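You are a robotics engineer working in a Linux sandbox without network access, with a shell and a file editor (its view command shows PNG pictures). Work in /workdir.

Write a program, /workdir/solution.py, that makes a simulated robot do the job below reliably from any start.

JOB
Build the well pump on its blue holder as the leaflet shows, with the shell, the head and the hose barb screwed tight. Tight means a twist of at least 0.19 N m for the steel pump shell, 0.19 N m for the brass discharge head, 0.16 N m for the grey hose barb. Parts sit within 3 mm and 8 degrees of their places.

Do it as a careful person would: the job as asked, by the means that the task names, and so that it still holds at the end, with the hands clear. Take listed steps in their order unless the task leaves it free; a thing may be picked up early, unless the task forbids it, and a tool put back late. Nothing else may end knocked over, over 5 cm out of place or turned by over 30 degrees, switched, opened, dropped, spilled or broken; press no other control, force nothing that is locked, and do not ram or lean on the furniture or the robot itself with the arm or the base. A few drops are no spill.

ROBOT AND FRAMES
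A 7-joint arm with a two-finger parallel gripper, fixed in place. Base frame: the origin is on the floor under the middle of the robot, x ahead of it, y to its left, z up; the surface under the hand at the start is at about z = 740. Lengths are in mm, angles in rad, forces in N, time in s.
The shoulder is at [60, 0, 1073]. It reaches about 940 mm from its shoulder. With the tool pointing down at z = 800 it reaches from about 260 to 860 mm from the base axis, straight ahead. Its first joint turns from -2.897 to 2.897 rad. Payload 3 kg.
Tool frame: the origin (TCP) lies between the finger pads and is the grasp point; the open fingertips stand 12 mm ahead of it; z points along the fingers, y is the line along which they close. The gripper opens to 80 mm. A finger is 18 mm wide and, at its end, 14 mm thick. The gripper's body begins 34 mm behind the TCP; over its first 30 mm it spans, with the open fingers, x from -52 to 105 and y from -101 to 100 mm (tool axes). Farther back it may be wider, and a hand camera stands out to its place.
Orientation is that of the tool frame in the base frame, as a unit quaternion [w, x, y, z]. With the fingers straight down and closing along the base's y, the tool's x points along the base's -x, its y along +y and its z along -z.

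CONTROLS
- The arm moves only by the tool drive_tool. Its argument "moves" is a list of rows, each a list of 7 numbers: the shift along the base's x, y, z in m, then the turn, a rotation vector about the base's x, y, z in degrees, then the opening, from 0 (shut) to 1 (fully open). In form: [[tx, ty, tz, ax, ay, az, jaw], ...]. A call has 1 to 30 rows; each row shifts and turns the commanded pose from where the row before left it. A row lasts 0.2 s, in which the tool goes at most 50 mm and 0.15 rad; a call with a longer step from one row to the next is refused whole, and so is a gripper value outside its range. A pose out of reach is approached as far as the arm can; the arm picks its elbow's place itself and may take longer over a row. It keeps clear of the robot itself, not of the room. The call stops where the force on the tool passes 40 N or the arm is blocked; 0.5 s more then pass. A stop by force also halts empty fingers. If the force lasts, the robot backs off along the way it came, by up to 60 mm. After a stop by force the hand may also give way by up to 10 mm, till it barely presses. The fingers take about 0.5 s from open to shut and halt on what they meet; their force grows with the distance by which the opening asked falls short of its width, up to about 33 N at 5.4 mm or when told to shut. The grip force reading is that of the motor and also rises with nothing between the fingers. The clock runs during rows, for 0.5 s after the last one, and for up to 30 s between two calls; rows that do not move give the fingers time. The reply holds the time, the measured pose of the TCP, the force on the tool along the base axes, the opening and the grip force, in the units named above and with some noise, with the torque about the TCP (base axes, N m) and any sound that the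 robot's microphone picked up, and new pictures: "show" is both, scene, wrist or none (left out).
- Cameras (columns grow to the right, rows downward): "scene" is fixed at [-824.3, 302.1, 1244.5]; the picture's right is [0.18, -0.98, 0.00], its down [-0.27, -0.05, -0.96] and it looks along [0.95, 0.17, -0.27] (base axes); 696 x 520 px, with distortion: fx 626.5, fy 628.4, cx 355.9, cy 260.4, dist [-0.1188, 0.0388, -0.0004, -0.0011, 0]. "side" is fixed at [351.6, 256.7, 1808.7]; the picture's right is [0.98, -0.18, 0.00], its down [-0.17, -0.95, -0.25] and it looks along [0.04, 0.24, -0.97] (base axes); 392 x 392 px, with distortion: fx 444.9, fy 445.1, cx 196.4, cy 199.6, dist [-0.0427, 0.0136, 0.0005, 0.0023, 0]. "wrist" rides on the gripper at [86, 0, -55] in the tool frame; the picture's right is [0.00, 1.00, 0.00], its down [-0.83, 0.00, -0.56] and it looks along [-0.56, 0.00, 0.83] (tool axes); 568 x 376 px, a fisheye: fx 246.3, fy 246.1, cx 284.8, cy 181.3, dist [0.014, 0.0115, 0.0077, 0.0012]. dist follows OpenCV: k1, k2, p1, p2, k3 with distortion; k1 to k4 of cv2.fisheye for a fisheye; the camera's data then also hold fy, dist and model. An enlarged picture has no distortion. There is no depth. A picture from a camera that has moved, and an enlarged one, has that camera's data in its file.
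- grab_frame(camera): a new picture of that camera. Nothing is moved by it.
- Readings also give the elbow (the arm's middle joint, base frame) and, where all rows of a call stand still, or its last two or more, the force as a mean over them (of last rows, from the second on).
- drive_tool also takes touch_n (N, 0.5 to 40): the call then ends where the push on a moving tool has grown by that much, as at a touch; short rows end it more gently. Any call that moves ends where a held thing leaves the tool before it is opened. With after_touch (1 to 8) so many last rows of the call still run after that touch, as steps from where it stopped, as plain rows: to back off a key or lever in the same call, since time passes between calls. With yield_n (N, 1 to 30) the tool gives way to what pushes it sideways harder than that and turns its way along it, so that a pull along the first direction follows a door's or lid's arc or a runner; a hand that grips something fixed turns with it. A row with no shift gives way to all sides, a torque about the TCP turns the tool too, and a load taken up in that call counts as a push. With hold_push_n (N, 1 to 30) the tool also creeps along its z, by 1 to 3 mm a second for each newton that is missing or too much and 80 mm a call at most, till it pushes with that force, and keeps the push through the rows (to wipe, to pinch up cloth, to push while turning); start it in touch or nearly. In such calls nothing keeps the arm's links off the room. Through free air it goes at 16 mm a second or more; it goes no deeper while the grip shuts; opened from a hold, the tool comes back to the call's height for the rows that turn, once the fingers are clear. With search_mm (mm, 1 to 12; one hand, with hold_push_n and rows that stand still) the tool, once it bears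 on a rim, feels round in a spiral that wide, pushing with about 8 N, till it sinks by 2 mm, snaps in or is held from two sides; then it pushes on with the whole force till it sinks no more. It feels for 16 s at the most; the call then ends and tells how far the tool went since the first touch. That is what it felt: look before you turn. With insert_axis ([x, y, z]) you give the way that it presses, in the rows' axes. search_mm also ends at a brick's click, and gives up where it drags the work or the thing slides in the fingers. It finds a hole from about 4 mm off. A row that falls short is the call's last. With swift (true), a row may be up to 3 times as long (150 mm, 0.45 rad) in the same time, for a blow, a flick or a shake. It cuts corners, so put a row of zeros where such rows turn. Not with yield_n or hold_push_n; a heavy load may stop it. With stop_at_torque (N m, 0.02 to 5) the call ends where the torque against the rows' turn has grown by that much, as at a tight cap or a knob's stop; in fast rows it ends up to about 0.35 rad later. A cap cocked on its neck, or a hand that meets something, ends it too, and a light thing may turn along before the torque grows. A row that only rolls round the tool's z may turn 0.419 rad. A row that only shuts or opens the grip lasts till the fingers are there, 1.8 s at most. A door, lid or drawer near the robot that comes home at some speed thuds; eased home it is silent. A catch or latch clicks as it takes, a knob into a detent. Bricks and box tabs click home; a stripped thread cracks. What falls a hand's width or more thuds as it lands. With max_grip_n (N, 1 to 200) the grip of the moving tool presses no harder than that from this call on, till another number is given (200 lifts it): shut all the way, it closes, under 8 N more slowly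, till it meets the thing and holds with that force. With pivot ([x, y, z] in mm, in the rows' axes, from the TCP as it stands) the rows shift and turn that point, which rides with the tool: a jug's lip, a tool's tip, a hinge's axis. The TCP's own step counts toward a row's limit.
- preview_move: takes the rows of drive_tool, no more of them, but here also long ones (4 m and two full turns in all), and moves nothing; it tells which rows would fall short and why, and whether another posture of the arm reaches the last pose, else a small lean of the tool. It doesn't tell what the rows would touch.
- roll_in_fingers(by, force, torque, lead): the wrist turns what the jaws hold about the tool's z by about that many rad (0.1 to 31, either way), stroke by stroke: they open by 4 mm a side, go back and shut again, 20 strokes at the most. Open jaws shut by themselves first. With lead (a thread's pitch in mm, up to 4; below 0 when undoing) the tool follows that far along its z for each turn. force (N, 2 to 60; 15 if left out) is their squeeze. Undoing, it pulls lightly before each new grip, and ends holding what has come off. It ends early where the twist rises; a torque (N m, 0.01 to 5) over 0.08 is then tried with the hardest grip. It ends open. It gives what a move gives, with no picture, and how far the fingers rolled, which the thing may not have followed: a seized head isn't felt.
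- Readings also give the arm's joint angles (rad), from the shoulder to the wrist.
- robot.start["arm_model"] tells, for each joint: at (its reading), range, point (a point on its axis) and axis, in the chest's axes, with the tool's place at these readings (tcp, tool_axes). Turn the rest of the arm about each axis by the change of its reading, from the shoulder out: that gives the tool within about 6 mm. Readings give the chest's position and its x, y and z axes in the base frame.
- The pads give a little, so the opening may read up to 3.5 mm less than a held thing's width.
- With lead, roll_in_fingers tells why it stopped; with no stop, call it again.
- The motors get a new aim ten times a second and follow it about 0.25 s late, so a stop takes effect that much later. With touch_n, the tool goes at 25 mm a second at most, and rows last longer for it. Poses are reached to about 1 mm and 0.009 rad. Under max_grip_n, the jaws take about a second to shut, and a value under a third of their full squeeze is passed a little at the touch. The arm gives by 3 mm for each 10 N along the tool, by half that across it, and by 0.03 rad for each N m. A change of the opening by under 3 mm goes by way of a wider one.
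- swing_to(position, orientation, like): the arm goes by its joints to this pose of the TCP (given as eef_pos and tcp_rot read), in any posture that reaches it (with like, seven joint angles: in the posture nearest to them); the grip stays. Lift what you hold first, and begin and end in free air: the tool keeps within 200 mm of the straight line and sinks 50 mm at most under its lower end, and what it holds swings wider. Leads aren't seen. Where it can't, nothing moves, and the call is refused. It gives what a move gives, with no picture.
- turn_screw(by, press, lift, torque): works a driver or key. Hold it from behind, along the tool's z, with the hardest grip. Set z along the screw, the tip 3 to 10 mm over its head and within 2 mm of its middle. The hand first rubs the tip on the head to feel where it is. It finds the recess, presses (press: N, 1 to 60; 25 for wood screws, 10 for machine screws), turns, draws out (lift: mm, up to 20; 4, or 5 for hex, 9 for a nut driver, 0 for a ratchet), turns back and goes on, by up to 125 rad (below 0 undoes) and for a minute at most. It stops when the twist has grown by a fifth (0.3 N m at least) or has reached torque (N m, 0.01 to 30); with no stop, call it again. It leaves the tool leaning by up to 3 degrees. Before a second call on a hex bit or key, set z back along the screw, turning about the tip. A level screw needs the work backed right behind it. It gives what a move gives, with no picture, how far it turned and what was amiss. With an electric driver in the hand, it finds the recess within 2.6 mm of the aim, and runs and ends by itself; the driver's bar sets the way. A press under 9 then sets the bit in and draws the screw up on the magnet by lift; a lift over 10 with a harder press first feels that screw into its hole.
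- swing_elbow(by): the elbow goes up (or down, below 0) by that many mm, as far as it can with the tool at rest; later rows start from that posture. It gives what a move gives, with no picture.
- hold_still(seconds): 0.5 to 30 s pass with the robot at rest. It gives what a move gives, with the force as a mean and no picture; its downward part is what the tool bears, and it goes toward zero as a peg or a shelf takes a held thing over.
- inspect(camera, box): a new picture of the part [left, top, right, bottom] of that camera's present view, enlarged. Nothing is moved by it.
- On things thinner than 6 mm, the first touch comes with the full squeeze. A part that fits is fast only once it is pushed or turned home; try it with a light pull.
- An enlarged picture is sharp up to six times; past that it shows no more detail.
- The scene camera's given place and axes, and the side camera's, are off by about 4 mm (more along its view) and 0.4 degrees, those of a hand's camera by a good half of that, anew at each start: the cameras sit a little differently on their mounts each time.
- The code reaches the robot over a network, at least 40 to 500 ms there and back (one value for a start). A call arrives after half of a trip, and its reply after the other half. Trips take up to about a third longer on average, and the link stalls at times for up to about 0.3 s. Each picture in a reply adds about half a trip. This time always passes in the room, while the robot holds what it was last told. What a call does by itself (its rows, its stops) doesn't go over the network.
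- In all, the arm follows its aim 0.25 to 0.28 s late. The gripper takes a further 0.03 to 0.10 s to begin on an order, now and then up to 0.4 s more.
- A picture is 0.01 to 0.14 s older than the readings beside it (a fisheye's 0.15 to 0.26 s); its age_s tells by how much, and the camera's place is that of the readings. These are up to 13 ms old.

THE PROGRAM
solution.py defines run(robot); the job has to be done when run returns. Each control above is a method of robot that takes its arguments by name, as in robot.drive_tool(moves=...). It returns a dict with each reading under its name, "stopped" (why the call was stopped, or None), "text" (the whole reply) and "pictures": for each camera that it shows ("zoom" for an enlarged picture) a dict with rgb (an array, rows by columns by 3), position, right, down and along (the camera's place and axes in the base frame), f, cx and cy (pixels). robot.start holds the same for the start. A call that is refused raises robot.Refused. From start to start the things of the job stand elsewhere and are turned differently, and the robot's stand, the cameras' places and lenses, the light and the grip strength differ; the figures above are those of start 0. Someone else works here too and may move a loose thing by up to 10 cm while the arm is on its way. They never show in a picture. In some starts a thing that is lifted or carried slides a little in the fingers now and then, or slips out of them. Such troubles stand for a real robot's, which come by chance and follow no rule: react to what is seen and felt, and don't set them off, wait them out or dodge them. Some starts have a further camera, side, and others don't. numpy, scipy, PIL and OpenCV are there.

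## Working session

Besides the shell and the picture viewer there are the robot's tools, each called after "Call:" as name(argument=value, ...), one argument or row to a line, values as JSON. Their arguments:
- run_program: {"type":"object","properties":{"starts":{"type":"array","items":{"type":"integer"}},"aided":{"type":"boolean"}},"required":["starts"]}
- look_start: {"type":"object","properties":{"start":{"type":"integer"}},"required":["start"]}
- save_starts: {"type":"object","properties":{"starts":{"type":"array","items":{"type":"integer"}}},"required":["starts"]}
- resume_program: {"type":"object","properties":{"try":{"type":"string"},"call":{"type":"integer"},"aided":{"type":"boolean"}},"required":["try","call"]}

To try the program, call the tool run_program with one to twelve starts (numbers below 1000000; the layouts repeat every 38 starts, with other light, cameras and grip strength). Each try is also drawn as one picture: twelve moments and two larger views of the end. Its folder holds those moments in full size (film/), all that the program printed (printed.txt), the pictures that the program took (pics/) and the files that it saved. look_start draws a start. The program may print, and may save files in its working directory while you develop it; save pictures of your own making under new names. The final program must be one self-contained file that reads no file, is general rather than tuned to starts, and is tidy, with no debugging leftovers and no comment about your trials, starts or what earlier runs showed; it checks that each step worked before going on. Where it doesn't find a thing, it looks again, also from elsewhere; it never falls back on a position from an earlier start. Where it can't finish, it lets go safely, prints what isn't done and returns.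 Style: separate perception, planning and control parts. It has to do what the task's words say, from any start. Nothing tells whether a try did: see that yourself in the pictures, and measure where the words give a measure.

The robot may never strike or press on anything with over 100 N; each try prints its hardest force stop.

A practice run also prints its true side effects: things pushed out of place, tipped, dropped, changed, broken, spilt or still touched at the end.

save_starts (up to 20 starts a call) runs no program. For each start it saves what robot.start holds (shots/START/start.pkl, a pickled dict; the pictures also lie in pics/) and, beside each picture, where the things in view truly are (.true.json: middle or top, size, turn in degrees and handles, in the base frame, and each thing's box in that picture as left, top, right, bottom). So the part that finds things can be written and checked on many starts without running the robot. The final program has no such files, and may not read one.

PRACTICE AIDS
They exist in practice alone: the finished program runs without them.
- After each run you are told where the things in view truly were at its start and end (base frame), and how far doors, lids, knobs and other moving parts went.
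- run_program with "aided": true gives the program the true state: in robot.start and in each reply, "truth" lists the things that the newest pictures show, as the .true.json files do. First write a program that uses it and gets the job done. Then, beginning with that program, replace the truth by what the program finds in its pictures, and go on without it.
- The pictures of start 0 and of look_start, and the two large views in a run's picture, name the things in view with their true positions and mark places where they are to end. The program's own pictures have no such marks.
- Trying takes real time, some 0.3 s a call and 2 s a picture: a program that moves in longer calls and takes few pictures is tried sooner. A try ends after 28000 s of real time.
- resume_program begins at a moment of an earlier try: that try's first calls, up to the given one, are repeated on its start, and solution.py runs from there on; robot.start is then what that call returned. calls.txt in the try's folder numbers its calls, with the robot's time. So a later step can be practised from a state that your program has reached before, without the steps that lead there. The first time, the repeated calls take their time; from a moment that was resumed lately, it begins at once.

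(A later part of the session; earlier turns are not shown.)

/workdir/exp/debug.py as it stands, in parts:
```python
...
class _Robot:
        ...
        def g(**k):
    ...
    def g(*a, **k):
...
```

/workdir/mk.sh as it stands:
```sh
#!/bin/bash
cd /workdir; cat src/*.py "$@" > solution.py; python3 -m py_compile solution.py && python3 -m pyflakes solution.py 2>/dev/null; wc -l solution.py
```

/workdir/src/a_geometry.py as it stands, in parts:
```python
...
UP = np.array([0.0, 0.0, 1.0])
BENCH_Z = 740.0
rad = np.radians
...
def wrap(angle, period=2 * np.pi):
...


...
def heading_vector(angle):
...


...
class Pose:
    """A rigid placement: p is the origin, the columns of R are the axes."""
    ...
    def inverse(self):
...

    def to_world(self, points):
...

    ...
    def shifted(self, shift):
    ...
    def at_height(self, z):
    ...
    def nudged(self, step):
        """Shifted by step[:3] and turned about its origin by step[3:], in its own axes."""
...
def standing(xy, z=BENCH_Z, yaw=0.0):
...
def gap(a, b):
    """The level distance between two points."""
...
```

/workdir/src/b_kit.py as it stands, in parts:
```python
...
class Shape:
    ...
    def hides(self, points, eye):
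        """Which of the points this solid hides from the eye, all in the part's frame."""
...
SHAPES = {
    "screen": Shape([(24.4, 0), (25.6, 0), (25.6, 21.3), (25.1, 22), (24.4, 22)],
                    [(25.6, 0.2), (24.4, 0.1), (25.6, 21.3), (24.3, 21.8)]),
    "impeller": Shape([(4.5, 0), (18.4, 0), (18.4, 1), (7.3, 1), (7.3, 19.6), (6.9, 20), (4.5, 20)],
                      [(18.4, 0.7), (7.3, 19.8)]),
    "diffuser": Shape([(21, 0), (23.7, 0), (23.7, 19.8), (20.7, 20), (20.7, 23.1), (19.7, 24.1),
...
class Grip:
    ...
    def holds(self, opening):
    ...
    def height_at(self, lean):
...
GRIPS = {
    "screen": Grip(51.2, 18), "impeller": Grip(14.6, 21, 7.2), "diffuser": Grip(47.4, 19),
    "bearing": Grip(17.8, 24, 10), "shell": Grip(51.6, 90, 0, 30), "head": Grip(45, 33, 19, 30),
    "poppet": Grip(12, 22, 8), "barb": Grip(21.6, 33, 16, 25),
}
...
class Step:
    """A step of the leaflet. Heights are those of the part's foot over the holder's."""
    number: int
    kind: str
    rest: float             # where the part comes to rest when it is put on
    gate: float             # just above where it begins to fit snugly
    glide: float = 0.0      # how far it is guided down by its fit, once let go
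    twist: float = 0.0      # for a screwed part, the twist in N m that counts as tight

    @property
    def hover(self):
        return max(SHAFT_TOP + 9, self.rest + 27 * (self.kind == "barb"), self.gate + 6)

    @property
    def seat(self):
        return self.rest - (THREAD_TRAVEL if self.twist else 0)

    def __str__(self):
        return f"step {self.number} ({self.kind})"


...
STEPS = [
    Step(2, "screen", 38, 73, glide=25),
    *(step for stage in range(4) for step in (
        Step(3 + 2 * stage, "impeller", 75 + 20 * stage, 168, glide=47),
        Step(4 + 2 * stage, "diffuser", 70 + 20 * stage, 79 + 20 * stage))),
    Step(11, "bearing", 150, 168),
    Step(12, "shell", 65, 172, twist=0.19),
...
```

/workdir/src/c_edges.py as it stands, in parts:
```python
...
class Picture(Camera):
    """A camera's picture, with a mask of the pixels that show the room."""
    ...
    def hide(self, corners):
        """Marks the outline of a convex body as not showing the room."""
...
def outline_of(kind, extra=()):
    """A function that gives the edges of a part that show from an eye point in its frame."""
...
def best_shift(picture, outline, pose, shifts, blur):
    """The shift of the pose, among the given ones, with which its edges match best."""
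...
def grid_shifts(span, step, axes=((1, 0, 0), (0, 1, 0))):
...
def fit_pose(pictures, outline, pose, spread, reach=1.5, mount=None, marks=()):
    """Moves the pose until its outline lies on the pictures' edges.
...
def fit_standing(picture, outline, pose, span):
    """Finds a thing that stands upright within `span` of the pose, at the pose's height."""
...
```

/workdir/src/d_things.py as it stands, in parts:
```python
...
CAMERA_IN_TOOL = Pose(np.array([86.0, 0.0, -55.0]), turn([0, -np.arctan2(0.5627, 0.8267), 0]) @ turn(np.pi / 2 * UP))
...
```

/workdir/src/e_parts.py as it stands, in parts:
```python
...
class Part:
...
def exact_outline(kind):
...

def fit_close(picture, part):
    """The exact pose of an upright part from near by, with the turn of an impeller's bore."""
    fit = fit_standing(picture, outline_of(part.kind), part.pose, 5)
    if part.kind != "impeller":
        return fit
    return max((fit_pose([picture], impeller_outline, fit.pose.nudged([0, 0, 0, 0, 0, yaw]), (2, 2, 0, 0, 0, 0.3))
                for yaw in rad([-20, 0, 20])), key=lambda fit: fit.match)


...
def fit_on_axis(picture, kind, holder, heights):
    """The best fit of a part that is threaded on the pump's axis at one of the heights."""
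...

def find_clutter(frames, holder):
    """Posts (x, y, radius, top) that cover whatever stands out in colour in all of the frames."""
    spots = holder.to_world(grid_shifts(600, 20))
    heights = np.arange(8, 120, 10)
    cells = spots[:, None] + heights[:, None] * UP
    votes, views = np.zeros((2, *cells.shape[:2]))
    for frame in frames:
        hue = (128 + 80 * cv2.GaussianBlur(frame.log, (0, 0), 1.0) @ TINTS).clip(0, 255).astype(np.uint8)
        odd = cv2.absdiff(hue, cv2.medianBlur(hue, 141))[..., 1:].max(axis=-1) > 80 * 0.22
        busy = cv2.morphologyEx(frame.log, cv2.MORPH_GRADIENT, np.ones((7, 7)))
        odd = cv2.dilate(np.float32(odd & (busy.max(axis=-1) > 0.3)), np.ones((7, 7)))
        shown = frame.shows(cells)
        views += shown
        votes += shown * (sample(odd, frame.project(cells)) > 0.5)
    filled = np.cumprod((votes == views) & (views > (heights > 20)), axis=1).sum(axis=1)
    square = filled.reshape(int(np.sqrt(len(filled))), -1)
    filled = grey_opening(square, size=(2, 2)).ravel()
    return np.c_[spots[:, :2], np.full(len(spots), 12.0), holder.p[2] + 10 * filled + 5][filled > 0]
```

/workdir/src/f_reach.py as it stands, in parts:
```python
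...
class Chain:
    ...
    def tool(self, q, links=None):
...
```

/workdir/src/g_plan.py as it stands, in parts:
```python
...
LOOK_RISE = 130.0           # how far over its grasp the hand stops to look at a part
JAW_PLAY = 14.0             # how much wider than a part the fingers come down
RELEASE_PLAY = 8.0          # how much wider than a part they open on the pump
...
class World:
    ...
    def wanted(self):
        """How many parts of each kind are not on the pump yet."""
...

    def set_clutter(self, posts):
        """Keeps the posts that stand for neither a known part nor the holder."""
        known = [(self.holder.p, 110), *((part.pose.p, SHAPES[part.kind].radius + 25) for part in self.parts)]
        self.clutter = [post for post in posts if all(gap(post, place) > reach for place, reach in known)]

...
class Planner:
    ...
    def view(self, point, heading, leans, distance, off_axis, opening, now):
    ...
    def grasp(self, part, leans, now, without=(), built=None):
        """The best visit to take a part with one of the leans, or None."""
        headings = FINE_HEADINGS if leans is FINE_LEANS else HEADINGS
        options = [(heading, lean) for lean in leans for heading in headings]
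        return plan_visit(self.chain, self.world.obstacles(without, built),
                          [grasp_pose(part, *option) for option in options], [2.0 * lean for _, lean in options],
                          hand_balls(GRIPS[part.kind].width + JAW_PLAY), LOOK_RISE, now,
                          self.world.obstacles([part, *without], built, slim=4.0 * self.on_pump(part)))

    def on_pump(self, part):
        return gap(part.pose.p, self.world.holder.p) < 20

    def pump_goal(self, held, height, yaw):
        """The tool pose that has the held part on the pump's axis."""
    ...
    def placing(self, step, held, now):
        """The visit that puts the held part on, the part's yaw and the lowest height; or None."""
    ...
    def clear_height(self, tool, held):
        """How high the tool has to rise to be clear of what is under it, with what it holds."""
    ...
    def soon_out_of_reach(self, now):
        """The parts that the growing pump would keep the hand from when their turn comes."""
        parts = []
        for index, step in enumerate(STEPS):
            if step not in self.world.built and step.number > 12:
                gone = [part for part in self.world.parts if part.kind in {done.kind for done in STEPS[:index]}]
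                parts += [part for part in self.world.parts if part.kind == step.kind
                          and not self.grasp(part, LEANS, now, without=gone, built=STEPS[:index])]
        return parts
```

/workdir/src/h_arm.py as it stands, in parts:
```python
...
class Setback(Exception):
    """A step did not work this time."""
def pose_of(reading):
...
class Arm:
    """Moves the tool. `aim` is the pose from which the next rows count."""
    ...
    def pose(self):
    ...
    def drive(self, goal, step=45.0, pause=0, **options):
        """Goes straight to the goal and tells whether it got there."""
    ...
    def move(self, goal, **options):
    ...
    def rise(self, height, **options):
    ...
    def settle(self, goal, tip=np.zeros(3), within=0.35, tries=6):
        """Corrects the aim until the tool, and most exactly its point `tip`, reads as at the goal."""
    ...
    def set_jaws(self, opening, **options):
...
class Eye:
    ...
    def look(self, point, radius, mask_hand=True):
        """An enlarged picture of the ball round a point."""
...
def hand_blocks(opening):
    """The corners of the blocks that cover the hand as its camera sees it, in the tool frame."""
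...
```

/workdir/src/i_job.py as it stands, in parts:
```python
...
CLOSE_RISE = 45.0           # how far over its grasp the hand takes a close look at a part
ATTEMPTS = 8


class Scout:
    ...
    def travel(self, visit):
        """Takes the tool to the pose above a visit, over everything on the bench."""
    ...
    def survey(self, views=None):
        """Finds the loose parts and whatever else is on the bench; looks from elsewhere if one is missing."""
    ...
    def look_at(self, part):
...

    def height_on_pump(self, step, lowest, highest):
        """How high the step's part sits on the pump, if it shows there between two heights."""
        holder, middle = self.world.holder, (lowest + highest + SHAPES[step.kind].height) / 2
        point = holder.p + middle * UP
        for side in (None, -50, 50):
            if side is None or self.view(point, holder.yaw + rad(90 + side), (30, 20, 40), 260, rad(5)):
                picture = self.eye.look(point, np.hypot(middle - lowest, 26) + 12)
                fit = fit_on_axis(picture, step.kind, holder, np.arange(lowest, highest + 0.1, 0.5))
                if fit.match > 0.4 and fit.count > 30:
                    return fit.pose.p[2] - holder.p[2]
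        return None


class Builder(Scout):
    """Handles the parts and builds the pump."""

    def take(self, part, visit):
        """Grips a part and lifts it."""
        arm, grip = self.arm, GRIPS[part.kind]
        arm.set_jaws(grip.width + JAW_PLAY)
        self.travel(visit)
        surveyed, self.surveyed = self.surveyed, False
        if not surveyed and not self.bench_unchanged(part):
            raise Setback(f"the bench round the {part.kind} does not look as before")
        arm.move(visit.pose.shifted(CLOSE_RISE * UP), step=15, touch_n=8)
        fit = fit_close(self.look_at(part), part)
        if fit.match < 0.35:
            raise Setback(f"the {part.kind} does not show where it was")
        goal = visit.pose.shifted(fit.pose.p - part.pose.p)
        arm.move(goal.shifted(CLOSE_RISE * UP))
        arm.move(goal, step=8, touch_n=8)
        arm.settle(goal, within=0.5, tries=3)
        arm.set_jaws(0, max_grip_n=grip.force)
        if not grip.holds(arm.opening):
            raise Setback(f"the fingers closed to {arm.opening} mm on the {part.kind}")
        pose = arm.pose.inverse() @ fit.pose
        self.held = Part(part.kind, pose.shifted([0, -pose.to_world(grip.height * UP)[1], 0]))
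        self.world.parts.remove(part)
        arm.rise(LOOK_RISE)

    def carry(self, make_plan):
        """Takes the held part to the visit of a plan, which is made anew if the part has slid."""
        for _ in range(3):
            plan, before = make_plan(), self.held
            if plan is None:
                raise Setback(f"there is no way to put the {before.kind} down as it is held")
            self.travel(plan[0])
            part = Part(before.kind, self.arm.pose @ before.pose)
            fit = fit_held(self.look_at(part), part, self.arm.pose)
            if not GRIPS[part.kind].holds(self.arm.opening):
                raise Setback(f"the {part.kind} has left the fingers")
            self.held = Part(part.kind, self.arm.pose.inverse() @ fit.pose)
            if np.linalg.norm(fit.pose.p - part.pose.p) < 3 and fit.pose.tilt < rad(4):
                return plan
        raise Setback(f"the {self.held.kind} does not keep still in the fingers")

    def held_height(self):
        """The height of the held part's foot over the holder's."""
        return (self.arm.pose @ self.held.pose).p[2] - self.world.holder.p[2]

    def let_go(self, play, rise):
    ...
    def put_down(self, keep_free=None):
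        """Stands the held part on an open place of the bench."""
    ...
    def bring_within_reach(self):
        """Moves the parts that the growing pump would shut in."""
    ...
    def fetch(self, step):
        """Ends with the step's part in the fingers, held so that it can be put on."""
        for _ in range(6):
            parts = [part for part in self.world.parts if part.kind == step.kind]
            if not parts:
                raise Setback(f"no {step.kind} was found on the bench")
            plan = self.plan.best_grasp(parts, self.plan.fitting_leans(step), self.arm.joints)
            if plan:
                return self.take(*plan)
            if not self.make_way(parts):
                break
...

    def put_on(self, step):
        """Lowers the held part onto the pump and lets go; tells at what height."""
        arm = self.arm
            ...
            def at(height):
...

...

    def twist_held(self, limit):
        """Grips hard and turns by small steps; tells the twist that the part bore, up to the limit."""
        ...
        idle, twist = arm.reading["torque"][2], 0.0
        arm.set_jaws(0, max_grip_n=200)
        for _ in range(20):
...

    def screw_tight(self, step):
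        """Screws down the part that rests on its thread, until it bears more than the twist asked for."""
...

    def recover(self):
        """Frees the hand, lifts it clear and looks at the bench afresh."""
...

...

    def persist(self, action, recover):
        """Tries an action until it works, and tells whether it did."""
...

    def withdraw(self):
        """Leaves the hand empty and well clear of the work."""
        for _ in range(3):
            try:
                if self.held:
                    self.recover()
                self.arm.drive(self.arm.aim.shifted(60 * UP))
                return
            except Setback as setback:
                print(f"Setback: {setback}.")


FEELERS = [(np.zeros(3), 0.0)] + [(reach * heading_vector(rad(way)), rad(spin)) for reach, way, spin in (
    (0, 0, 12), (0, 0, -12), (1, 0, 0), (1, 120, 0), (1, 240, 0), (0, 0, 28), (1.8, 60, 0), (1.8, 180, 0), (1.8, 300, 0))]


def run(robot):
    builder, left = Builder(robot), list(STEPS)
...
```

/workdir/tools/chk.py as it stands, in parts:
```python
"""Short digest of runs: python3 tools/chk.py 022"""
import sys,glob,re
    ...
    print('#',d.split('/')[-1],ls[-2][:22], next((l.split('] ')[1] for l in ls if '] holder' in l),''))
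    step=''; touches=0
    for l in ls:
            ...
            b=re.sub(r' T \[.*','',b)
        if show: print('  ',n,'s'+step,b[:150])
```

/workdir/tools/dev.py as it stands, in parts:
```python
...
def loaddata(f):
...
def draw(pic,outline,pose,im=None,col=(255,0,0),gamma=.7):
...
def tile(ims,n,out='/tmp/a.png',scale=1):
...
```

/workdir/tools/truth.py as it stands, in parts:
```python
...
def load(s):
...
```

```bash
cd /workdir; cat >> tools/dev.py <<'EOF'
import re
def runinfo(d):
    """holder, mount, looks and log lines of a run"""
    st=pickle.load(open(f'{d}/state2.pkl','rb')); looks=pickle.load(open(f'{d}/looks.pkl','rb'))
    log=[(int(l.split(' ')[0][1:]),l.split('] ',1)[1].strip()) for l in open(f'{d}/log.txt') if l.strip()]
    def pic(n,mask=True):
        f=glob.glob(f'{d}/pics/{n:03d}_*.png')[0]; r=looks[n]; tool=pose_of(r)
        p=Picture(loaddata(f),tool@CAMERA_IN_TOOL); p.pose=p.given.nudged(st['mount']); p.tool=tool; p.opening=r['opening']
        for c in hand_blocks(r['opening']) if mask else (): p.hide(tool.to_world(c))
        return p
    return Pose(*st['holder']),log,pic
EOF
cat > /tmp/imp.py <<'EOF'
exec(open('/workdir/tools/dev.py').read())
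np.set_printoptions(precision=2,suppress=True,linewidth=200)
TR={'021_start0':{(351,505):-106,(434,495):140,(243,694):-176,(200,501):-19},
'022_start2':{(169,343):-76,(134,467):148,(167,689):88,(260,643):176},
'022_start3':{(76,-462):-166,(275,-647):178,(170,-302):-21},
'022_start4':{(89,522):101,(269,458):-13,(257,725):158,(151,784):-32},
'022_start5':{(306,182):136,(635,249):-98,(429,164):107,(524,446):8}}
def cases():
  for d,T in TR.items():
    H,log,pic=runinfo('runs/'+d)
    for i,(n,l) in enumerate(log):
        if l.startswith('take impeller'):
            xy=np.array([float(x) for x in re.findall(r'-?\d+\.',l)[:2]]); k=[k for k in T if gap(k,xy)<5]
            if not k: continue
            nc=next(n for n,l in log[i:] if l.startswith('close')); nh=next(n for n,l in log[i:] if l.startswith('inhand'))
            yield d,H,xy,rad(T[k[0]]),pic(nc),pic(nh)
if __name__=='__main__':
  ims=[]
  for d,H,xy,yaw,pc,ph in cases():
    f=fit_close(pc,Part('impeller',standing(xy,H.p[2])))
    print(d,round(np.degrees(wrap(f.pose.yaw-yaw,np.pi/3)),1),'rel',round(np.degrees(wrap(yaw-pc.tool.yaw,np.pi/3))),end=' | ')
    if len(ims)<8 and d[-1] in '25': ims+=[draw(pc,impeller_outline,f.pose),(255*(ph.rgb/255)**.7).astype(np.uint8)]
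  tile(ims,4,scale=.7)
EOF
python3 /tmp/imp.py
```

```text
Traceback (most recent call last):
  File "/tmp/imp.py", line 19, in <module>
    for d,H,xy,yaw,pc,ph in cases():
                            ~~~~~^^
  File "/tmp/imp.py", line 16, in cases
    yield d,H,xy,rad(T[k[0]]),pic(nc),pic(nh)
                              ~~~^^^^
  File "<string>", line 38, in pic
IndexError: list index out of range
```

View /tmp/a.png

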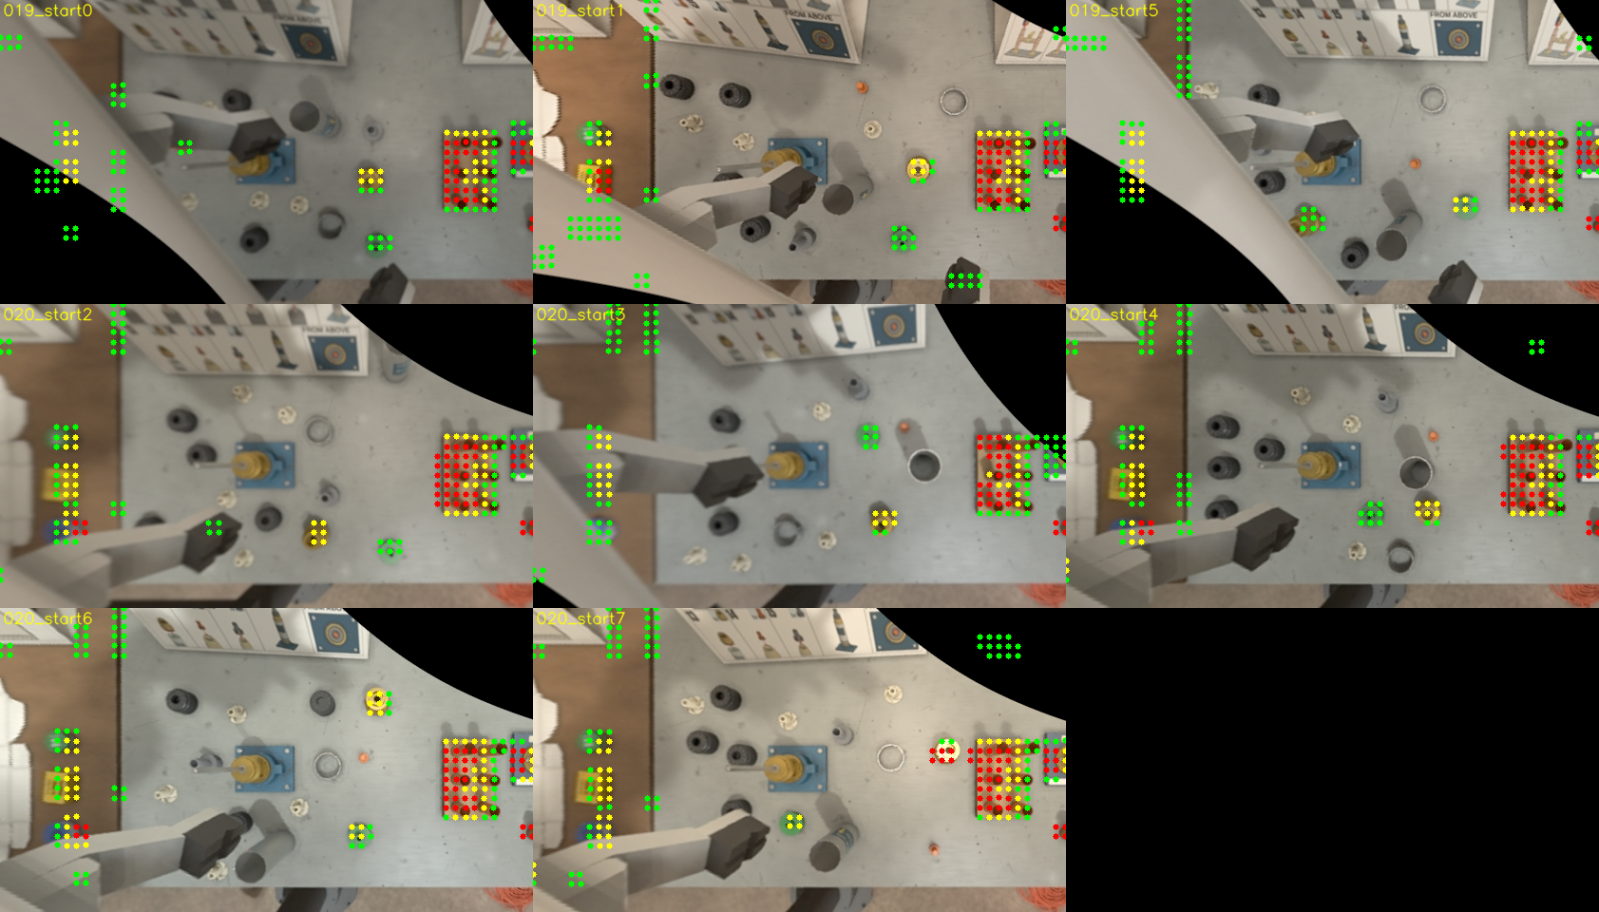

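```bash
cd /workdir; ls runs/021_start0/pics | grep png | tr '\n' ' '; echo; ls runs/022_start3/pics | grep png | wc -l; sed -n '60,70p' runs/021_start0/calls.txt | cut -c1-150; du -sh runs; df -h /workdir | tail -1
```

```text
000_scene.png 000_side.png 000_wrist.png 004_zoom.png 008_wrist.png 009_zoom.png 010_zoom.png 011_zoom.png 012_zoom.png 013_zoom.png 014_zoom.png 018_wrist.png 019_zoom.png 020_zoom.png 021_zoom.png 022_zoom.png 026_wrist.png 027_zoom.png 028_zoom.png 029_zoom.png 030_zoom.png 035_zoom.png 039_zoom.png 043_zoom.png 046_zoom.png 047_zoom.png 054_zoom.png 064_zoom.png 072_zoom.png 077_zoom.png 080_zoom.png 089_zoom.png 126_zoom.png 130_zoom.png 133_zoom.png 142_zoom.png 157_zoom.png 162_zoom.png 164_zoom.png 173_zoom.png 185_zoom.png 189_zoom.png 191_zoom.png 202_zoom.png 210_zoom.png 214_zoom.png 217_zoom.png 227_zoom.png 236_zoom.png 240_zoom.png 243_zoom.png 251_zoom.png 259_zoom.png 263_zoom.png 265_zoom.png 276_zoom.png 290_zoom.png 294_zoom.png 296_zoom.png 305_zoom.png 319_zoom.png 324_zoom.png 326_zoom.png 334_zoom.png 342_zoom.png 346_zoom.png 348_zoom.png 357_zoom.png 365_zoom.png 390_zoom.png 392_zoom.png 400_zoom.png 413_zoom.png 436_zoom.png 438_zoom.png 446_zoom.png 453_zoom.png 459_zoom.png 461_zoom.png 469_zoom.png 483_zoom.png 
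402
60 105.4 s drive_tool
61 105.5 s inspect
62 109.1 s drive_tool
63 111.3 s swing_to
64 112.1 s drive_tool
65 112.2 s inspect
66 117.3 s drive_tool
67 117.4 s inspect
68 118.5 s drive_tool
69 120.9 s drive_tool
70 121.7 s drive_tool
936M	runs
/dev/vda        252G  2.5G   79G   4% /
```

```bash
cd /workdir; python3 - <<'EOF'
s=open('tools/dev.py').read()
s=s.replace("f=glob.glob(f'{d}/pics/{n:03d}_*.png')[0];","f=files[sorted(looks).index(n)];").replace("    def pic(n,mask=True):","    files=sorted((f for f in glob.glob(f'{d}/pics/*.png') if '/000_' not in f),key=lambda f:int(os.path.basename(f).split('_')[0]))[-len(looks):]\n    def pic(n,mask=True):")
open('tools/dev.py','w').write(s)
EOF
rm /tmp/a.png; python3 /tmp/imp.py
```

```text
021_start0 3.0 rel -11 | 021_start0 -0.0 rel -19 | 021_start0 1.5 rel -25 | 021_start0 0.9 rel 29 | 022_start2 0.4 rel -17 | 022_start2 0.1 rel 13 | 022_start2 1.1 rel 11 | 022_start2 0.0 rel 14 | 022_start3 0.6 rel 14 | 022_start3 0.3 rel 13 | 022_start3 -7.4 rel -6 | 022_start4 -0.6 rel 26 | 022_start4 2.0 rel -28 | 022_start4 0.0 rel 28 | 022_start4 -0.8 rel 23 | 022_start5 0.9 rel -7 | 022_start5 5.1 rel -8 | 022_start5 0.3 rel 17 | 022_start5 -2.6 rel -29 | 
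```

View /tmp/a.png

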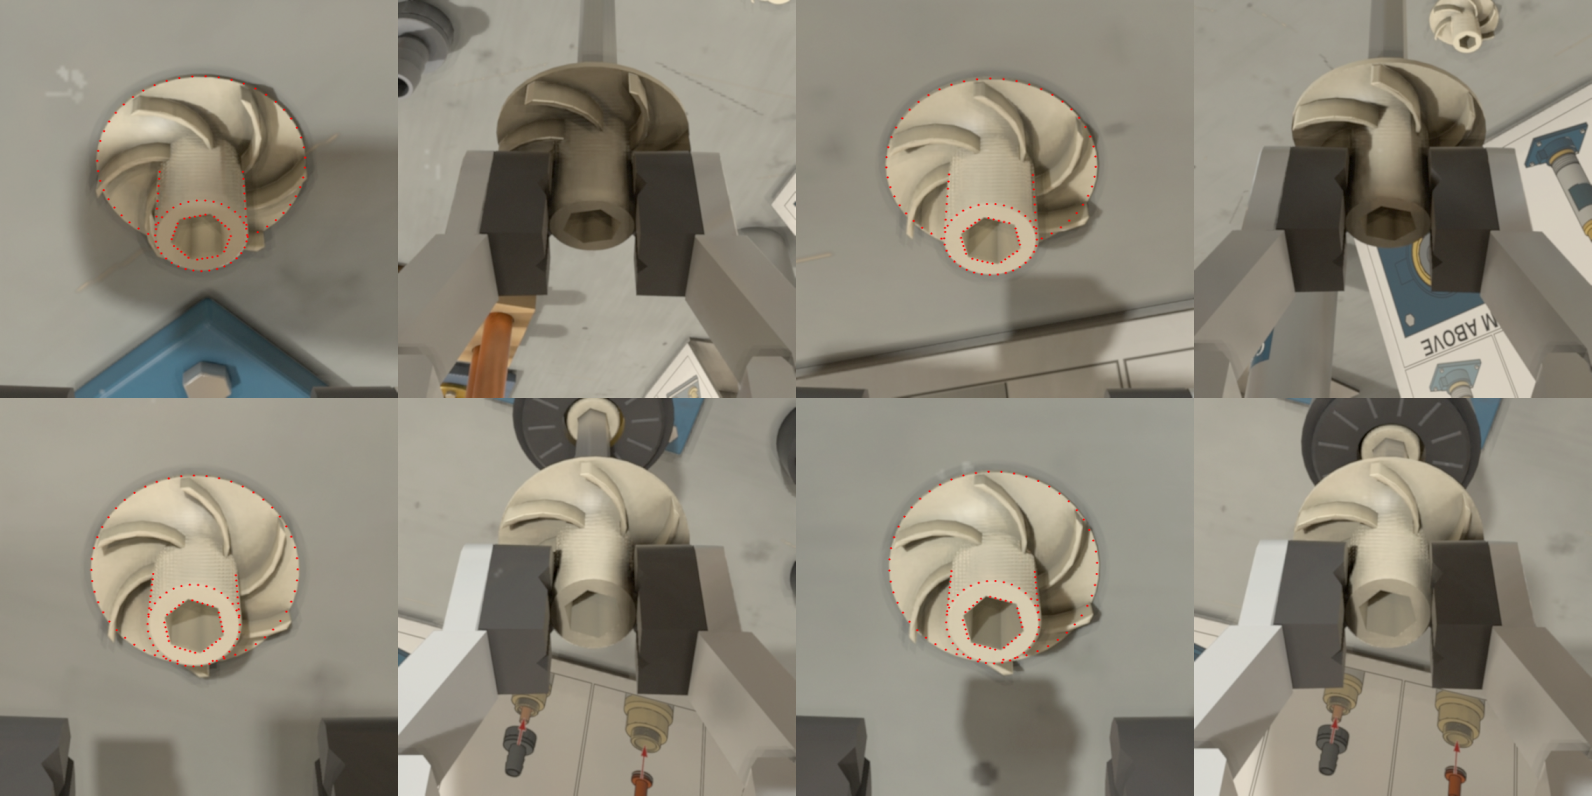

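```bash
cd /workdir; cat > /tmp/ax.py <<'EOF'
exec(open('/workdir/tools/dev.py').read())
np.set_printoptions(precision=2,suppress=True,linewidth=200)
ims=[]
for d in ['021_start0','022_start2','022_start4','022_start5']:
    H,log,pic=runinfo('runs/'+d); step=None; out=[]
    for n,l in log:
        if l.startswith('=='): step=STEPS[int(l.split()[2])-2]
        if l.startswith('axis'):
            p=pic(n)
            if step.number==2: ims.append(draw(p,outline_of('screen'),H.shifted(38*UP)))
            if step.number<15:
                nx=STEPS[step.number-1]; f=fit_on_axis(p,nx.kind,H,np.arange(nx.rest-5,nx.rest+5,.5)); out.append(f'{nx.number}:{f.match:.2f}/{f.count}')
    print(d,'absent:',*out)
tile(ims,4,scale=.7)
EOF
python3 /tmp/ax.py; grep -h axis runs/02[12]_start[0245]/log.txt | awk '{printf "%s ",$5} NR%14==0{print ""}'
```

```text
021_start0 absent: 3:0.54/104 4:0.25/197 5:0.63/104 6:0.20/197 7:0.52/104 8:0.19/196 9:0.60/104 10:0.17/191 11:0.18/174 12:0.12/149 13:0.16/254 14:0.26/124 15:0.18/134
022_start2 absent: 3:0.51/104 4:0.24/196 5:0.56/104 6:0.19/197 7:0.38/104 8:0.26/196 9:0.64/104 10:0.18/181 11:0.25/174 12:0.11/141 13:0.25/277 14:0.20/124 15:0.15/132
022_start4 absent: 3:0.54/104 4:0.27/196 5:0.30/104 6:0.23/197 7:0.73/104 8:0.19/197 9:0.36/104 10:0.26/188 11:0.22/174 12:0.12/144 13:0.20/257 14:0.30/123 15:0.20/135
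022_start5 absent: 3:0.55/104 4:0.27/197 5:0.66/104 6:0.24/196 7:0.60/104 8:0.21/197 9:0.34/104 10:0.22/190 11:0.25/173 12:0.18/138 13:0.17/256 14:0.32/124 15:0.17/138
0.59 0.63 0.73 0.71 0.81 0.63 0.66 0.58 0.71 0.83 0.68 0.78 0.62 0.69 
0.64 0.65 0.74 0.69 0.65 0.6 0.72 0.65 0.74 0.87 0.54 0.85 0.59 0.83 
0.6 0.73 0.71 0.66 0.77 0.74 0.74 0.67 0.76 0.81 0.71 0.82 0.64 0.79 
0.55 0.68 0.84 0.69 0.73 0.82 0.73 0.71 0.77 0.91 0.77 0.85 0.65 0.8 
```

View /tmp/a.png

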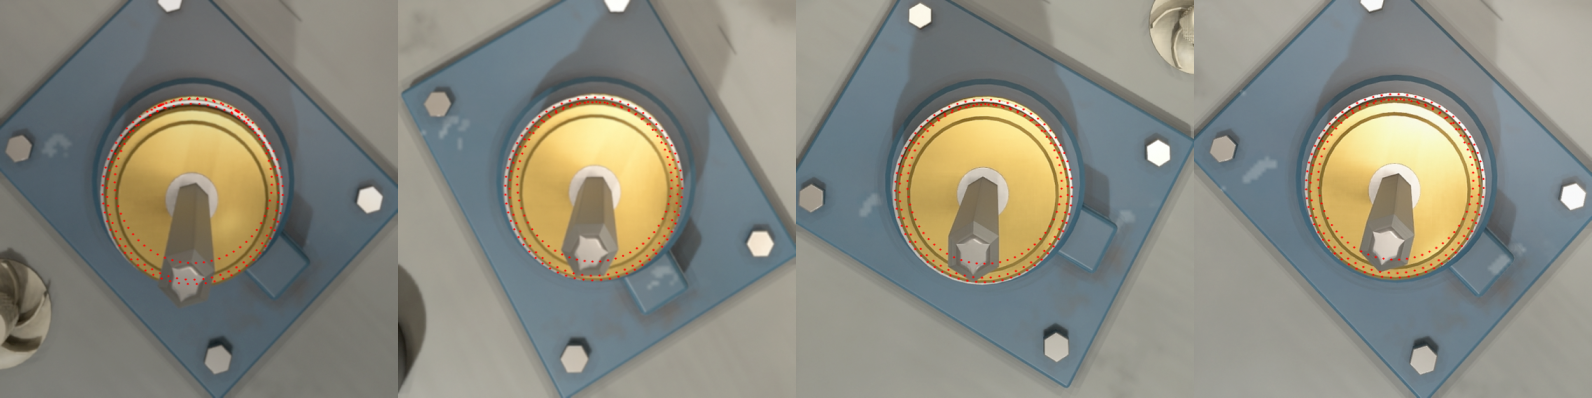

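```bash
cd /workdir; for s in 2 3 4 5; do stat -c '%y %n' runs/022_start$s/state2.pkl runs/022_start$s/log.txt runs/022_start$s/film runs/022_start$s/solution.py | cut -c12-19,36-; done; cat runs/022_start3/printed.txt | head -3; grep -c . runs/022_start3/calls.txt; grep -E "survey" runs/022_start3/log.txt | cut -c1-30
```

```text
20:28:25 runs/022_start2/state2.pkl
20:45:14 runs/022_start2/log.txt
20:45:53 runs/022_start2/film
20:26:23 runs/022_start2/solution.py
20:28:36 runs/022_start3/state2.pkl
21:17:17 runs/022_start3/log.txt
21:18:38 runs/022_start3/film
20:26:23 runs/022_start3/solution.py
20:28:31 runs/022_start4/state2.pkl
20:45:28 runs/022_start4/log.txt
20:46:06 runs/022_start4/film
20:26:23 runs/022_start4/solution.py
20:28:36 runs/022_start5/state2.pkl
20:50:15 runs/022_start5/log.txt
20:50:55 runs/022_start5/film
20:26:22 runs/022_start5/solution.py
step 2 (screen): the part shows at 43.770260948526925
Setback: the hand was stopped on its way.
Setback: the impeller has left the fingers.
1155
[41 t64.0 c35] survey 14 she[ 
[216 t405.2 c127] survey 10 sh
[350 t682.5 c208] survey 9 she
[470 t925.0 c287] survey 9 she
[586 t1161.2 c364] survey 9 sh
[702 t1405.5 c442] survey 9 sh
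[819 t1651.5 c525] survey 9 sh
[929 t1889.3 c611] survey 9 sh
[1043 t2127.2 c684] survey 9 s
[1154 t2363.9 c767] survey 9 s
```

```bash
cd /workdir; cat > exp/ease.py <<'EOF'

np.set_printoptions(precision=2, suppress=True, linewidth=220)
def run(robot):
    a=Arm(robot); a.jaw=0
    def say(t): r=a.reading; print(t,r['eef_pos'],'F',r['ft_force'],'T',r['torque'],'op',r['opening'],r['finger_force'],(r['stopped'] or '')[:50])
    say('start')
    for k in range(3):
        ok=a.drive(a.aim.at_height(876),step=2.5,touch_n=8,max_grip_n=4); say('soft')
        if ok: break
    a.set_jaws(22); a.rise(60); say('up')
EOF
./mk.sh exp/ease.py
```

```text
1760 solution.py
```

Call:
resume_program(
  try="022_start5",
  call=177,
)

```text
start 5: the program ran to its end; ended at 262 s after 3 calls; force stops 0; side effects: none; picture: runs/023_start5/film.png
truly, at the start (base frame, mm): intake screen middle [844.0, 97.0, 751.0], turned -26.0 degrees; cream impeller middle [306.0, 182.0, 750.0], turned 136.0 degrees; black diffuser middle [506.0, -15.0, 752.0], turned 108.0 degrees; cream impeller middle [635.0, 249.0, 750.0], turned -98.0 degrees; black diffuser middle [602.0, 349.0, 752.0], turned -113.0 degrees; cream impeller middle [429.0, 164.0, 750.0], turned 107.0 degrees; black diffuser middle [486.0, 215.0, 752.0], turned 24.0 degrees; cream impeller middle [524.0, 446.0, 750.0], turned 8.0 degrees; black diffuser middle [452.0, 329.0, 752.0], turned 67.0 degrees; green top bearing middle [736.0, -108.0, 750.0], turned 68.0 degrees; orange check poppet middle [724.0, 32.0, 752.0], turned -117.0 degrees; steel pump shell middle [629.0, -48.0, 794.0], turned -173.0 degrees; brass discharge head middle [483.0, 101.0, 762.0], turned -141.0 degrees; grey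 hose barb middle [523.0, 285.0, 762.0], turned 134.0 degrees
truly, at the end (base frame, mm): intake screen middle [603.0, 158.0, 789.0], turned 13.0 degrees; cream impeller middle [306.0, 182.0, 750.0], turned 136.0 degrees; black diffuser middle [603.0, 158.0, 822.0], turned 107.0 degrees; cream impeller middle [603.0, 158.0, 845.0], turned -109.0 degrees; black diffuser middle [602.0, 349.0, 752.0], turned -113.0 degrees; cream impeller middle [429.0, 164.0, 750.0], turned 107.0 degrees; black diffuser middle [486.0, 215.0, 752.0], turned 24.0 degrees; cream impeller middle [603.0, 158.0, 825.0], turned 15.0 degrees; black diffuser middle [452.0, 329.0, 752.0], turned 67.0 degrees; green top bearing middle [736.0, -108.0, 750.0], turned 68.0 degrees; orange check poppet middle [724.0, 32.0, 752.0], turned -117.0 degrees; steel pump shell middle [629.0, -48.0, 794.0], turned -173.0 degrees; brass discharge head middle [483.0, 101.0, 762.0], turned -141.0 degrees; grey hose barb middle [523.0, 285.0, 762.0], turned 134.0 degrees; well pump leaflet middle [905.0, 294.0, 873.0], turned -46.0 degrees; long copper riser middle [907.0, -94.0, 782.0], turned -45.0 degrees
start [603.4, 158.1, 916.9] F [0.6, 0.1, -1.7] T [-0.03, 0.05, -0.06] op 13.0 15.2 stopped in row 7: the force on the tool changed by
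soft [603.4, 157.9, 876.0] F [-2.1, 2.8, 1.5] T [0.01, 0.01, -0.05] op 13.3 3.2 
up [602.5, 157.7, 936.4] F [0.2, 0.5, 0.1] T [0.0, -0.01, -0.05] op 22.2 0.0
```

```bash
cd /workdir; cat > tools/ed.py <<'EOF'
def sub(f,pairs):
    f='/workdir/'+f; s=open(f).read()
    for a,b in pairs:
        assert s.count(a)==1,(f,s.count(a),a)
        s=s.replace(a,b)
    open(f,'w').write(s)
def between(f,a,b,new):
    """replace from the start of text a up to (not including) text b; b=None: to the end"""
    f='/workdir/'+f; s=open(f).read(); assert s.count(a)==1,(f,a); i=s.index(a); j=len(s) if b is None else s.index(b,i+1)
    open(f,'w').write(s[:i]+new+s[j:])
EOF
python3 - <<'EOF'
exec(open('/workdir/tools/ed.py').read())
sub('src/b_kit.py',[("""    twist: float = 0.0 ""","""    captive: float = 0.0    # for a part that slides on the shaft, below where the shaft guides it
    twist: float = 0.0 """),("168, glide=47)","168, glide=47, captive=158)"),('Step(11, "bearing", 150, 168)','Step(11, "bearing", 150, 168, captive=158)')])
between('src/e_parts.py','def fit_close(','def find_clutter(','''def spins_of(kind):
    """The turns about its axis from which to start the fit of a part, and how far each may be off."""
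    return (rad([0, -20, 20]), 0.3) if kind == "impeller" else ([0.0], 0.0)


def fit_spun(picture, part, spread, reach):
    """The best fit of a part near its pose, with the turn of an impeller's bore."""
    spins, play = spins_of(part.kind)
    return max((fit_pose([picture], exact_outline(part.kind), part.pose.nudged([0, 0, 0, 0, 0, spin]), (*spread, play), reach)
                for spin in spins), key=lambda fit: fit.match)


def fit_close(picture, part):
    """The exact pose of an upright part from near by."""
    pose = fit_standing(picture, outline_of(part.kind), part.pose, 5).pose
    return fit_spun(picture, Part(part.kind, pose), (2, 2, 0, 0, 0), 1.5)


def fit_held(picture, part, tool):
    """The pose of a part in the fingers, which may have slid along them or swivelled between them."""
    near = fit_spun(picture, part, (2, 2, 0, 0.03, 0.03), 2)
    swivel = np.linalg.norm(near.pose.R[:, 2] - part.pose.R[:, 2])
    if swivel * SHAPES[part.kind].height < 1.0:
        near = fit_spun(picture, part, (2, 2, 0, 0, 0), 2)
    steady = gap(near.pose.p, part.pose.p) < 1.5
    if steady and near.match > 0.6:
        return near
    grip, outline = tool.inverse() @ near.pose, exact_outline(part.kind)
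    fits = []
    for swivel in rad(np.arange(-20, 21, 5)):
        pose = tool.nudged([0, 0, 0, 0, swivel, 0]) @ grip
        pose = pose.shifted(best_shift(picture, outline, pose, grid_shifts(12, 0.8, tool.R.T[::2]), 2.5))
        fits.append(fit_pose([picture], outline, pose, (3, 3, 3, 0.1, 0.1, spins_of(part.kind)[1]), reach=2))
    wide = max(fits, key=lambda fit: fit.match)
    return wide if wide.match > near.match + 0.1 * steady else near


def fit_on_axis(picture, kind, holder, heights):
    """The best fit of a part that is threaded on the pump's axis at one of the heights."""
    def outline(eye):
        points, tangents = outline_of(kind)(eye)
        seen = ~SHAPES["holder"].hides(points + span.mean() * UP, eye + span.mean() * UP)
        return points[seen], tangents[seen]

    fits = []
    for span in np.array_split(heights, max(1, len(heights) // 16)):
        pose = holder.shifted(span[0] * UP)
        pose = pose.shifted(best_shift(picture, outline, pose, (span - span[0])[:, None] * UP, 2.0))
        fits.append(fit_pose([picture], outline, pose, (0.5, 0.5, 3, 0.05, 0.05, 0), reach=1.5))
    return max(fits, key=lambda fit: fit.match)


''')
between('src/i_job.py','    def height_on_pump(','class Builder(','''    def height_on_pump(self, step, highest, from_here=False):
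        """How high the step's part sits on the pump, if it shows there up to a height.

        The first view in which it is down at its rest settles the matter.
        """
        holder, height = self.world.holder, None
        heights = np.arange(step.rest - 5, highest + 5, 0.5)
        point = holder.p + (heights.mean() + SHAPES[step.kind].height / 2) * UP
        radius = np.hypot((np.ptp(heights) + SHAPES[step.kind].height) / 2, SHAPES[step.kind].radius) + 8
        heading = self.arm.pose.yaw
        for side in [None] * from_here + [0, 100]:
            if side is None or self.view(point, heading + rad(side), (-15, 0), 250, 0.0):
                fit = fit_on_axis(self.eye.look(point, radius), step.kind, holder, heights)
                if fit.match > 0.45 and fit.count > 30:
                    height = fit.pose.p[2] - holder.p[2]
                    if height < step.rest + SEAT_PLAY:
                        break
        return height


''')
between('src/i_job.py','    def carry(self','    def held_height(','''    def look_at_held(self):
        """Measures the held part's pose anew, and tells whether it is much as it was."""
        part = Part(self.held.kind, self.arm.pose @ self.held.pose)
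        if not GRIPS[part.kind].holds(self.arm.opening):
            raise Setback(f"the {part.kind} has left the fingers")
        pose = fit_held(self.look_at(part), part, self.arm.pose).pose
        self.held = Part(part.kind, self.arm.pose.inverse() @ pose)
        return np.linalg.norm(pose.p - part.pose.p) < 3 and pose.tilt < rad(4)

    def carry(self, make_plan):
        """Takes the held part to the visit of a plan, which is made anew if the part has slid."""
        for _ in range(3):
            plan = make_plan()
            if plan is None:
                raise Setback(f"there is no way to put the {self.held.kind} down as it is held")
            self.travel(plan[0])
            if self.look_at_held():
                return plan
        raise Setback(f"the {self.held.kind} does not keep still in the fingers")

''')
between('src/i_job.py','    def put_on(self','    def twist_held(','''    def lower(self, step, at, lowest):
        """One try at lowering the held part by feel; at(height) is the tool pose for a height of its foot."""
        arm, tip = self.arm, self.held.pose.p
        bottom = at(lowest - 3 * (lowest < step.rest + 1))
        if self.held_height() > step.gate + 15:
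            arm.settle(at(self.held_height()), tip, within=0.7, tries=3)
        if not arm.drive(at(step.gate), step=6, touch_n=6):
            return False
        arm.settle(at(step.gate), tip)
        arm.drive(at(step.captive - 2) if step.captive else bottom, step=2.5, touch_n=8)
        if self.held_height() < step.captive:
            arm.drive(bottom, step=4, touch_n=8, max_grip_n=GUIDING_GRIP)
            return True
        return self.held_height() < lowest + 2.5 and GRIPS[step.kind].holds(arm.opening)

    def put_on(self, step):
        """Lowers the held part onto the pump and lets go; tells at what height."""
        arm, plan = self.arm, None
        for offset, spin in FEELERS:
            plan = plan or self.carry(lambda: self.plan.placing(step, self.held, arm.joints))
            _, yaw, lowest = plan
            yaw += spin * (step.kind == "impeller")
            if self.lower(step, lambda z: self.plan.pump_goal(self.held, z, yaw).shifted(offset), lowest):
                height = self.held_height()
                self.world.built.append(step)
                self.let_go(RELEASE_PLAY, step.hover - height)
                return height
            arm.rise(step.hover - self.held_height(), step=10, touch_n=20)
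            if not self.look_at_held():
                plan = None
        raise Setback(f"the {step.kind} does not go onto the pump")

''')
between('src/i_job.py','    def recover(self)','    def persist(','''    def free_hand(self):
        """Lifts the hand clear and stands what it holds on the bench; what jams on the pump is left there."""
        arm = self.arm
        clear = arm.aim.at_height(max(arm.aim.p[2], self.plan.clear_height(arm.pose, self.held)))
        if self.held:
            jammed = not arm.drive(clear, step=10, touch_n=20) and self.plan.on_pump((arm.pose @ self.held.pose).p)
            if jammed or not GRIPS[self.held.kind].holds(arm.opening):
                self.held = None
        if self.held:
            return self.put_down()
        arm.set_jaws(arm.jaw or arm.opening + RELEASE_PLAY)
        arm.drive(clear, step=20)

    def recover(self, step):
        """Frees the hand and finds the parts afresh, also the step's part if it is on the pump."""
        world = self.world
        self.free_hand()
        self.survey()
        if step not in world.built and len(world.parts_of(step.kind)) < world.wanted()[step.kind]:
            height = self.height_on_pump(step, max(step.rest, step.gate - 4))
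            if height is not None and height < step.rest + SEAT_PLAY:
                world.built.append(step)
            elif height is not None:
                world.parts.append(Part(step.kind, world.holder.shifted(height * UP)))

    def carry_out(self, step):
        if step not in self.world.built:
            if step is STEPS[0] or step.kind == "shell":
                self.bring_within_reach()
            self.fetch(step)
            released = self.put_on(step)
            height = self.height_on_pump(step, released, from_here=released < step.rest + 3)
            if height is not None and height > step.rest + SEAT_PLAY:
                self.world.built.remove(step)
                raise Setback(f"the {step.kind} sits too high")
        if step.twist:
            self.screw_tight(step)

''')
between('src/i_job.py','    def withdraw(self)',None,'''    def withdraw(self):
        """Leaves the hand empty and clear of the work."""
        arm = self.arm
        if not self.persist(self.free_hand, lambda: None) and self.held:
            arm.drive(arm.aim.at_height(BENCH_Z), step=5, touch_n=4)
            arm.set_jaws(arm.opening + JAW_PLAY)
        arm.drive(arm.aim.shifted(80 * UP))


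def run(robot):
    builder, left = Builder(robot), list(STEPS)
    if builder.persist(builder.explore, lambda: None):
        while left and builder.persist(lambda: builder.carry_out(left[0]), lambda: builder.recover(left[0])):
            left.pop(0)
        builder.withdraw()
    print("Not done: " + ", ".join(map(str, left)) if left else "The pump is built and screwed tight.")
''')
sub('src/i_job.py',[("ATTEMPTS = 8\n","""SEAT_PLAY = 4.0             # how much too high a part that is home may look
GUIDING_GRIP = 4.0          # a grip, in N, in which a part can line up with the shaft
ATTEMPTS = 6
# For each try at putting a part on: how far it is set off the axis, and how far an impeller is turned.
FEELERS = [(reach * heading_vector(rad(way)), rad(spin)) for reach, way, spin in (
    (0, 0, 0), (0, 0, 0), (1, 0, 8), (1, 120, -8), (1, 240, 0), (0, 0, 20), (1.8, 60, -20), (1.8, 180, 0), (1.8, 300, 30))]
"""),
("""            parts = [part for part in self.world.parts if part.kind == step.kind]
""","""            parts = self.world.parts_of(step.kind)
            parts = [part for part in parts if self.plan.on_pump(part.pose.p)] or parts
"""),
("""        arm.rise(LOOK_RISE)

    def look_at_held""","""        if self.plan.on_pump(part.pose.p):
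            arm.rise(LOOK_RISE, step=10, touch_n=20)
        else:
            arm.rise(LOOK_RISE)

    def look_at_held"""),
("""        arm.set_jaws(grip.width + JAW_PLAY)
        self.travel(visit)
        arm.move(visit.pose, step=8""","""        arm.set_jaws(grip.width + JAW_PLAY, max_grip_n=200)
        self.travel(visit)
        arm.move(visit.pose, step=8"""),
("arm.set_jaws(0, max_grip_n=200)","arm.set_jaws(0)"),
])
sub('src/g_plan.py',[("slim=4.0 * self.on_pump(part))","slim=4.0 * self.on_pump(part.pose.p))"),
("""    def on_pump(self, part):
        return gap(part.pose.p, self.world.holder.p) < 20""","""    def on_pump(self, place):
        return gap(place, self.world.holder.p) < 10"""),
("""    def set_clutter(""","""    def parts_of(self, kind):
        return [part for part in self.parts if part.kind == kind]

    def set_clutter("""),
("""                parts += [part for part in self.world.parts if part.kind == step.kind
                          and not self.grasp(""","""                parts += [part for part in self.world.parts_of(step.kind)
                          if not self.grasp("""),
])
sub('tools/chk.py',[("        if show: print('  ',n,'s'+step,b[:150])","""        if 'STOP touch' in b:
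            T.append(f"s{step}:{float(b.split(',')[2].split(']')[0])-740:.0f}"); continue
        if show and shown<14: print('  ',n,'s'+step,b[:140]); shown+=1
    print('   touches',' '.join(T[:22]),len(T))"""),("step=''; touches=0","step=''; T=[]; shown=0")])
EOF
./mk.sh exp/debug.py; python3 /tmp/ax.py; python3 - <<'EOF'
exec(open('/tmp/imp.py').read().split("if __name__")[0])
for d,H,xy,yaw,pc,ph in cases():
    f=fit_close(pc,Part('impeller',standing(xy,H.p[2])))
    lean=np.arccos(-pc.tool.R[2,2]); tool=Pose(f.pose.p+GRIPS['impeller'].height_at(lean)*UP,pc.tool.R)
    t=time.time(); g=fit_held(ph,Part('impeller',ph.tool@tool.inverse()@f.pose),ph.tool); hp=ph.tool.inverse()@g.pose
    print(round(np.degrees(wrap(yaw-pc.tool.yaw,np.pi/3))),round(np.degrees(wrap(g.pose.yaw-ph.tool.yaw,np.pi/3))),ph.opening,round(g.match,2),round(np.degrees(g.pose.tilt),1),end=' | ')
EOF
```

```text
1874 solution.py
021_start0 absent: 3:0.60/91 4:0.26/183 5:0.69/90 6:0.22/182 7:0.55/96 8:0.20/180 9:0.60/104 10:0.19/184 11:0.18/174 12:0.12/149 13:0.16/254 14:0.26/124 15:0.18/134
022_start2 absent: 3:0.54/90 4:0.27/179 5:0.61/90 6:0.21/183 7:0.34/95 8:0.26/181 9:0.64/104 10:0.24/179 11:0.25/174 12:0.11/141 13:0.25/277 14:0.20/124 15:0.15/132
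022_start4 absent: 3:0.55/90 4:0.28/182 5:0.38/90 6:0.26/181 7:0.78/96 8:0.22/182 9:0.36/104 10:0.26/182 11:0.22/174 12:0.12/144 13:0.20/257 14:0.30/123 15:0.20/135
022_start5 absent: 3:0.61/89 4:0.28/183 5:0.69/90 6:0.26/181 7:0.62/95 8:0.23/183 9:0.34/104 10:0.22/182 11:0.25/173 12:0.18/138 13:0.17/256 14:0.32/124 15:0.17/138
-11 3 13.5 0.75 0.0 | -19 -15 14.6 0.73 0.1 | -25 -25 15.0 0.62 0.2 | 29 -26 14.9 0.69 0.2 | -17 -17 14.5 0.63 0.2 | 13 10 14.2 0.78 0.2 | 11 11 14.0 0.63 0.0 | 14 14 14.0 0.83 3.2 | 14 15 14.1 0.69 0.1 | 13 8 13.9 0.65 0.1 | -6 3 13.4 0.66 0.1 | 26 22 14.9 0.81 0.0 | -28 -28 14.9 0.8 0.1 | 28 25 15.0 0.8 1.1 | 23 24 15.0 0.7 0.3 | -7 8 13.4 0.74 0.1 | -8 -8 13.7 0.71 0.2 | 17 17 14.7 0.73 0.4 | -29 -29 14.8 0.67 0.1 | <stdin>:4: RuntimeWarning: invalid value encountered in arccos
```

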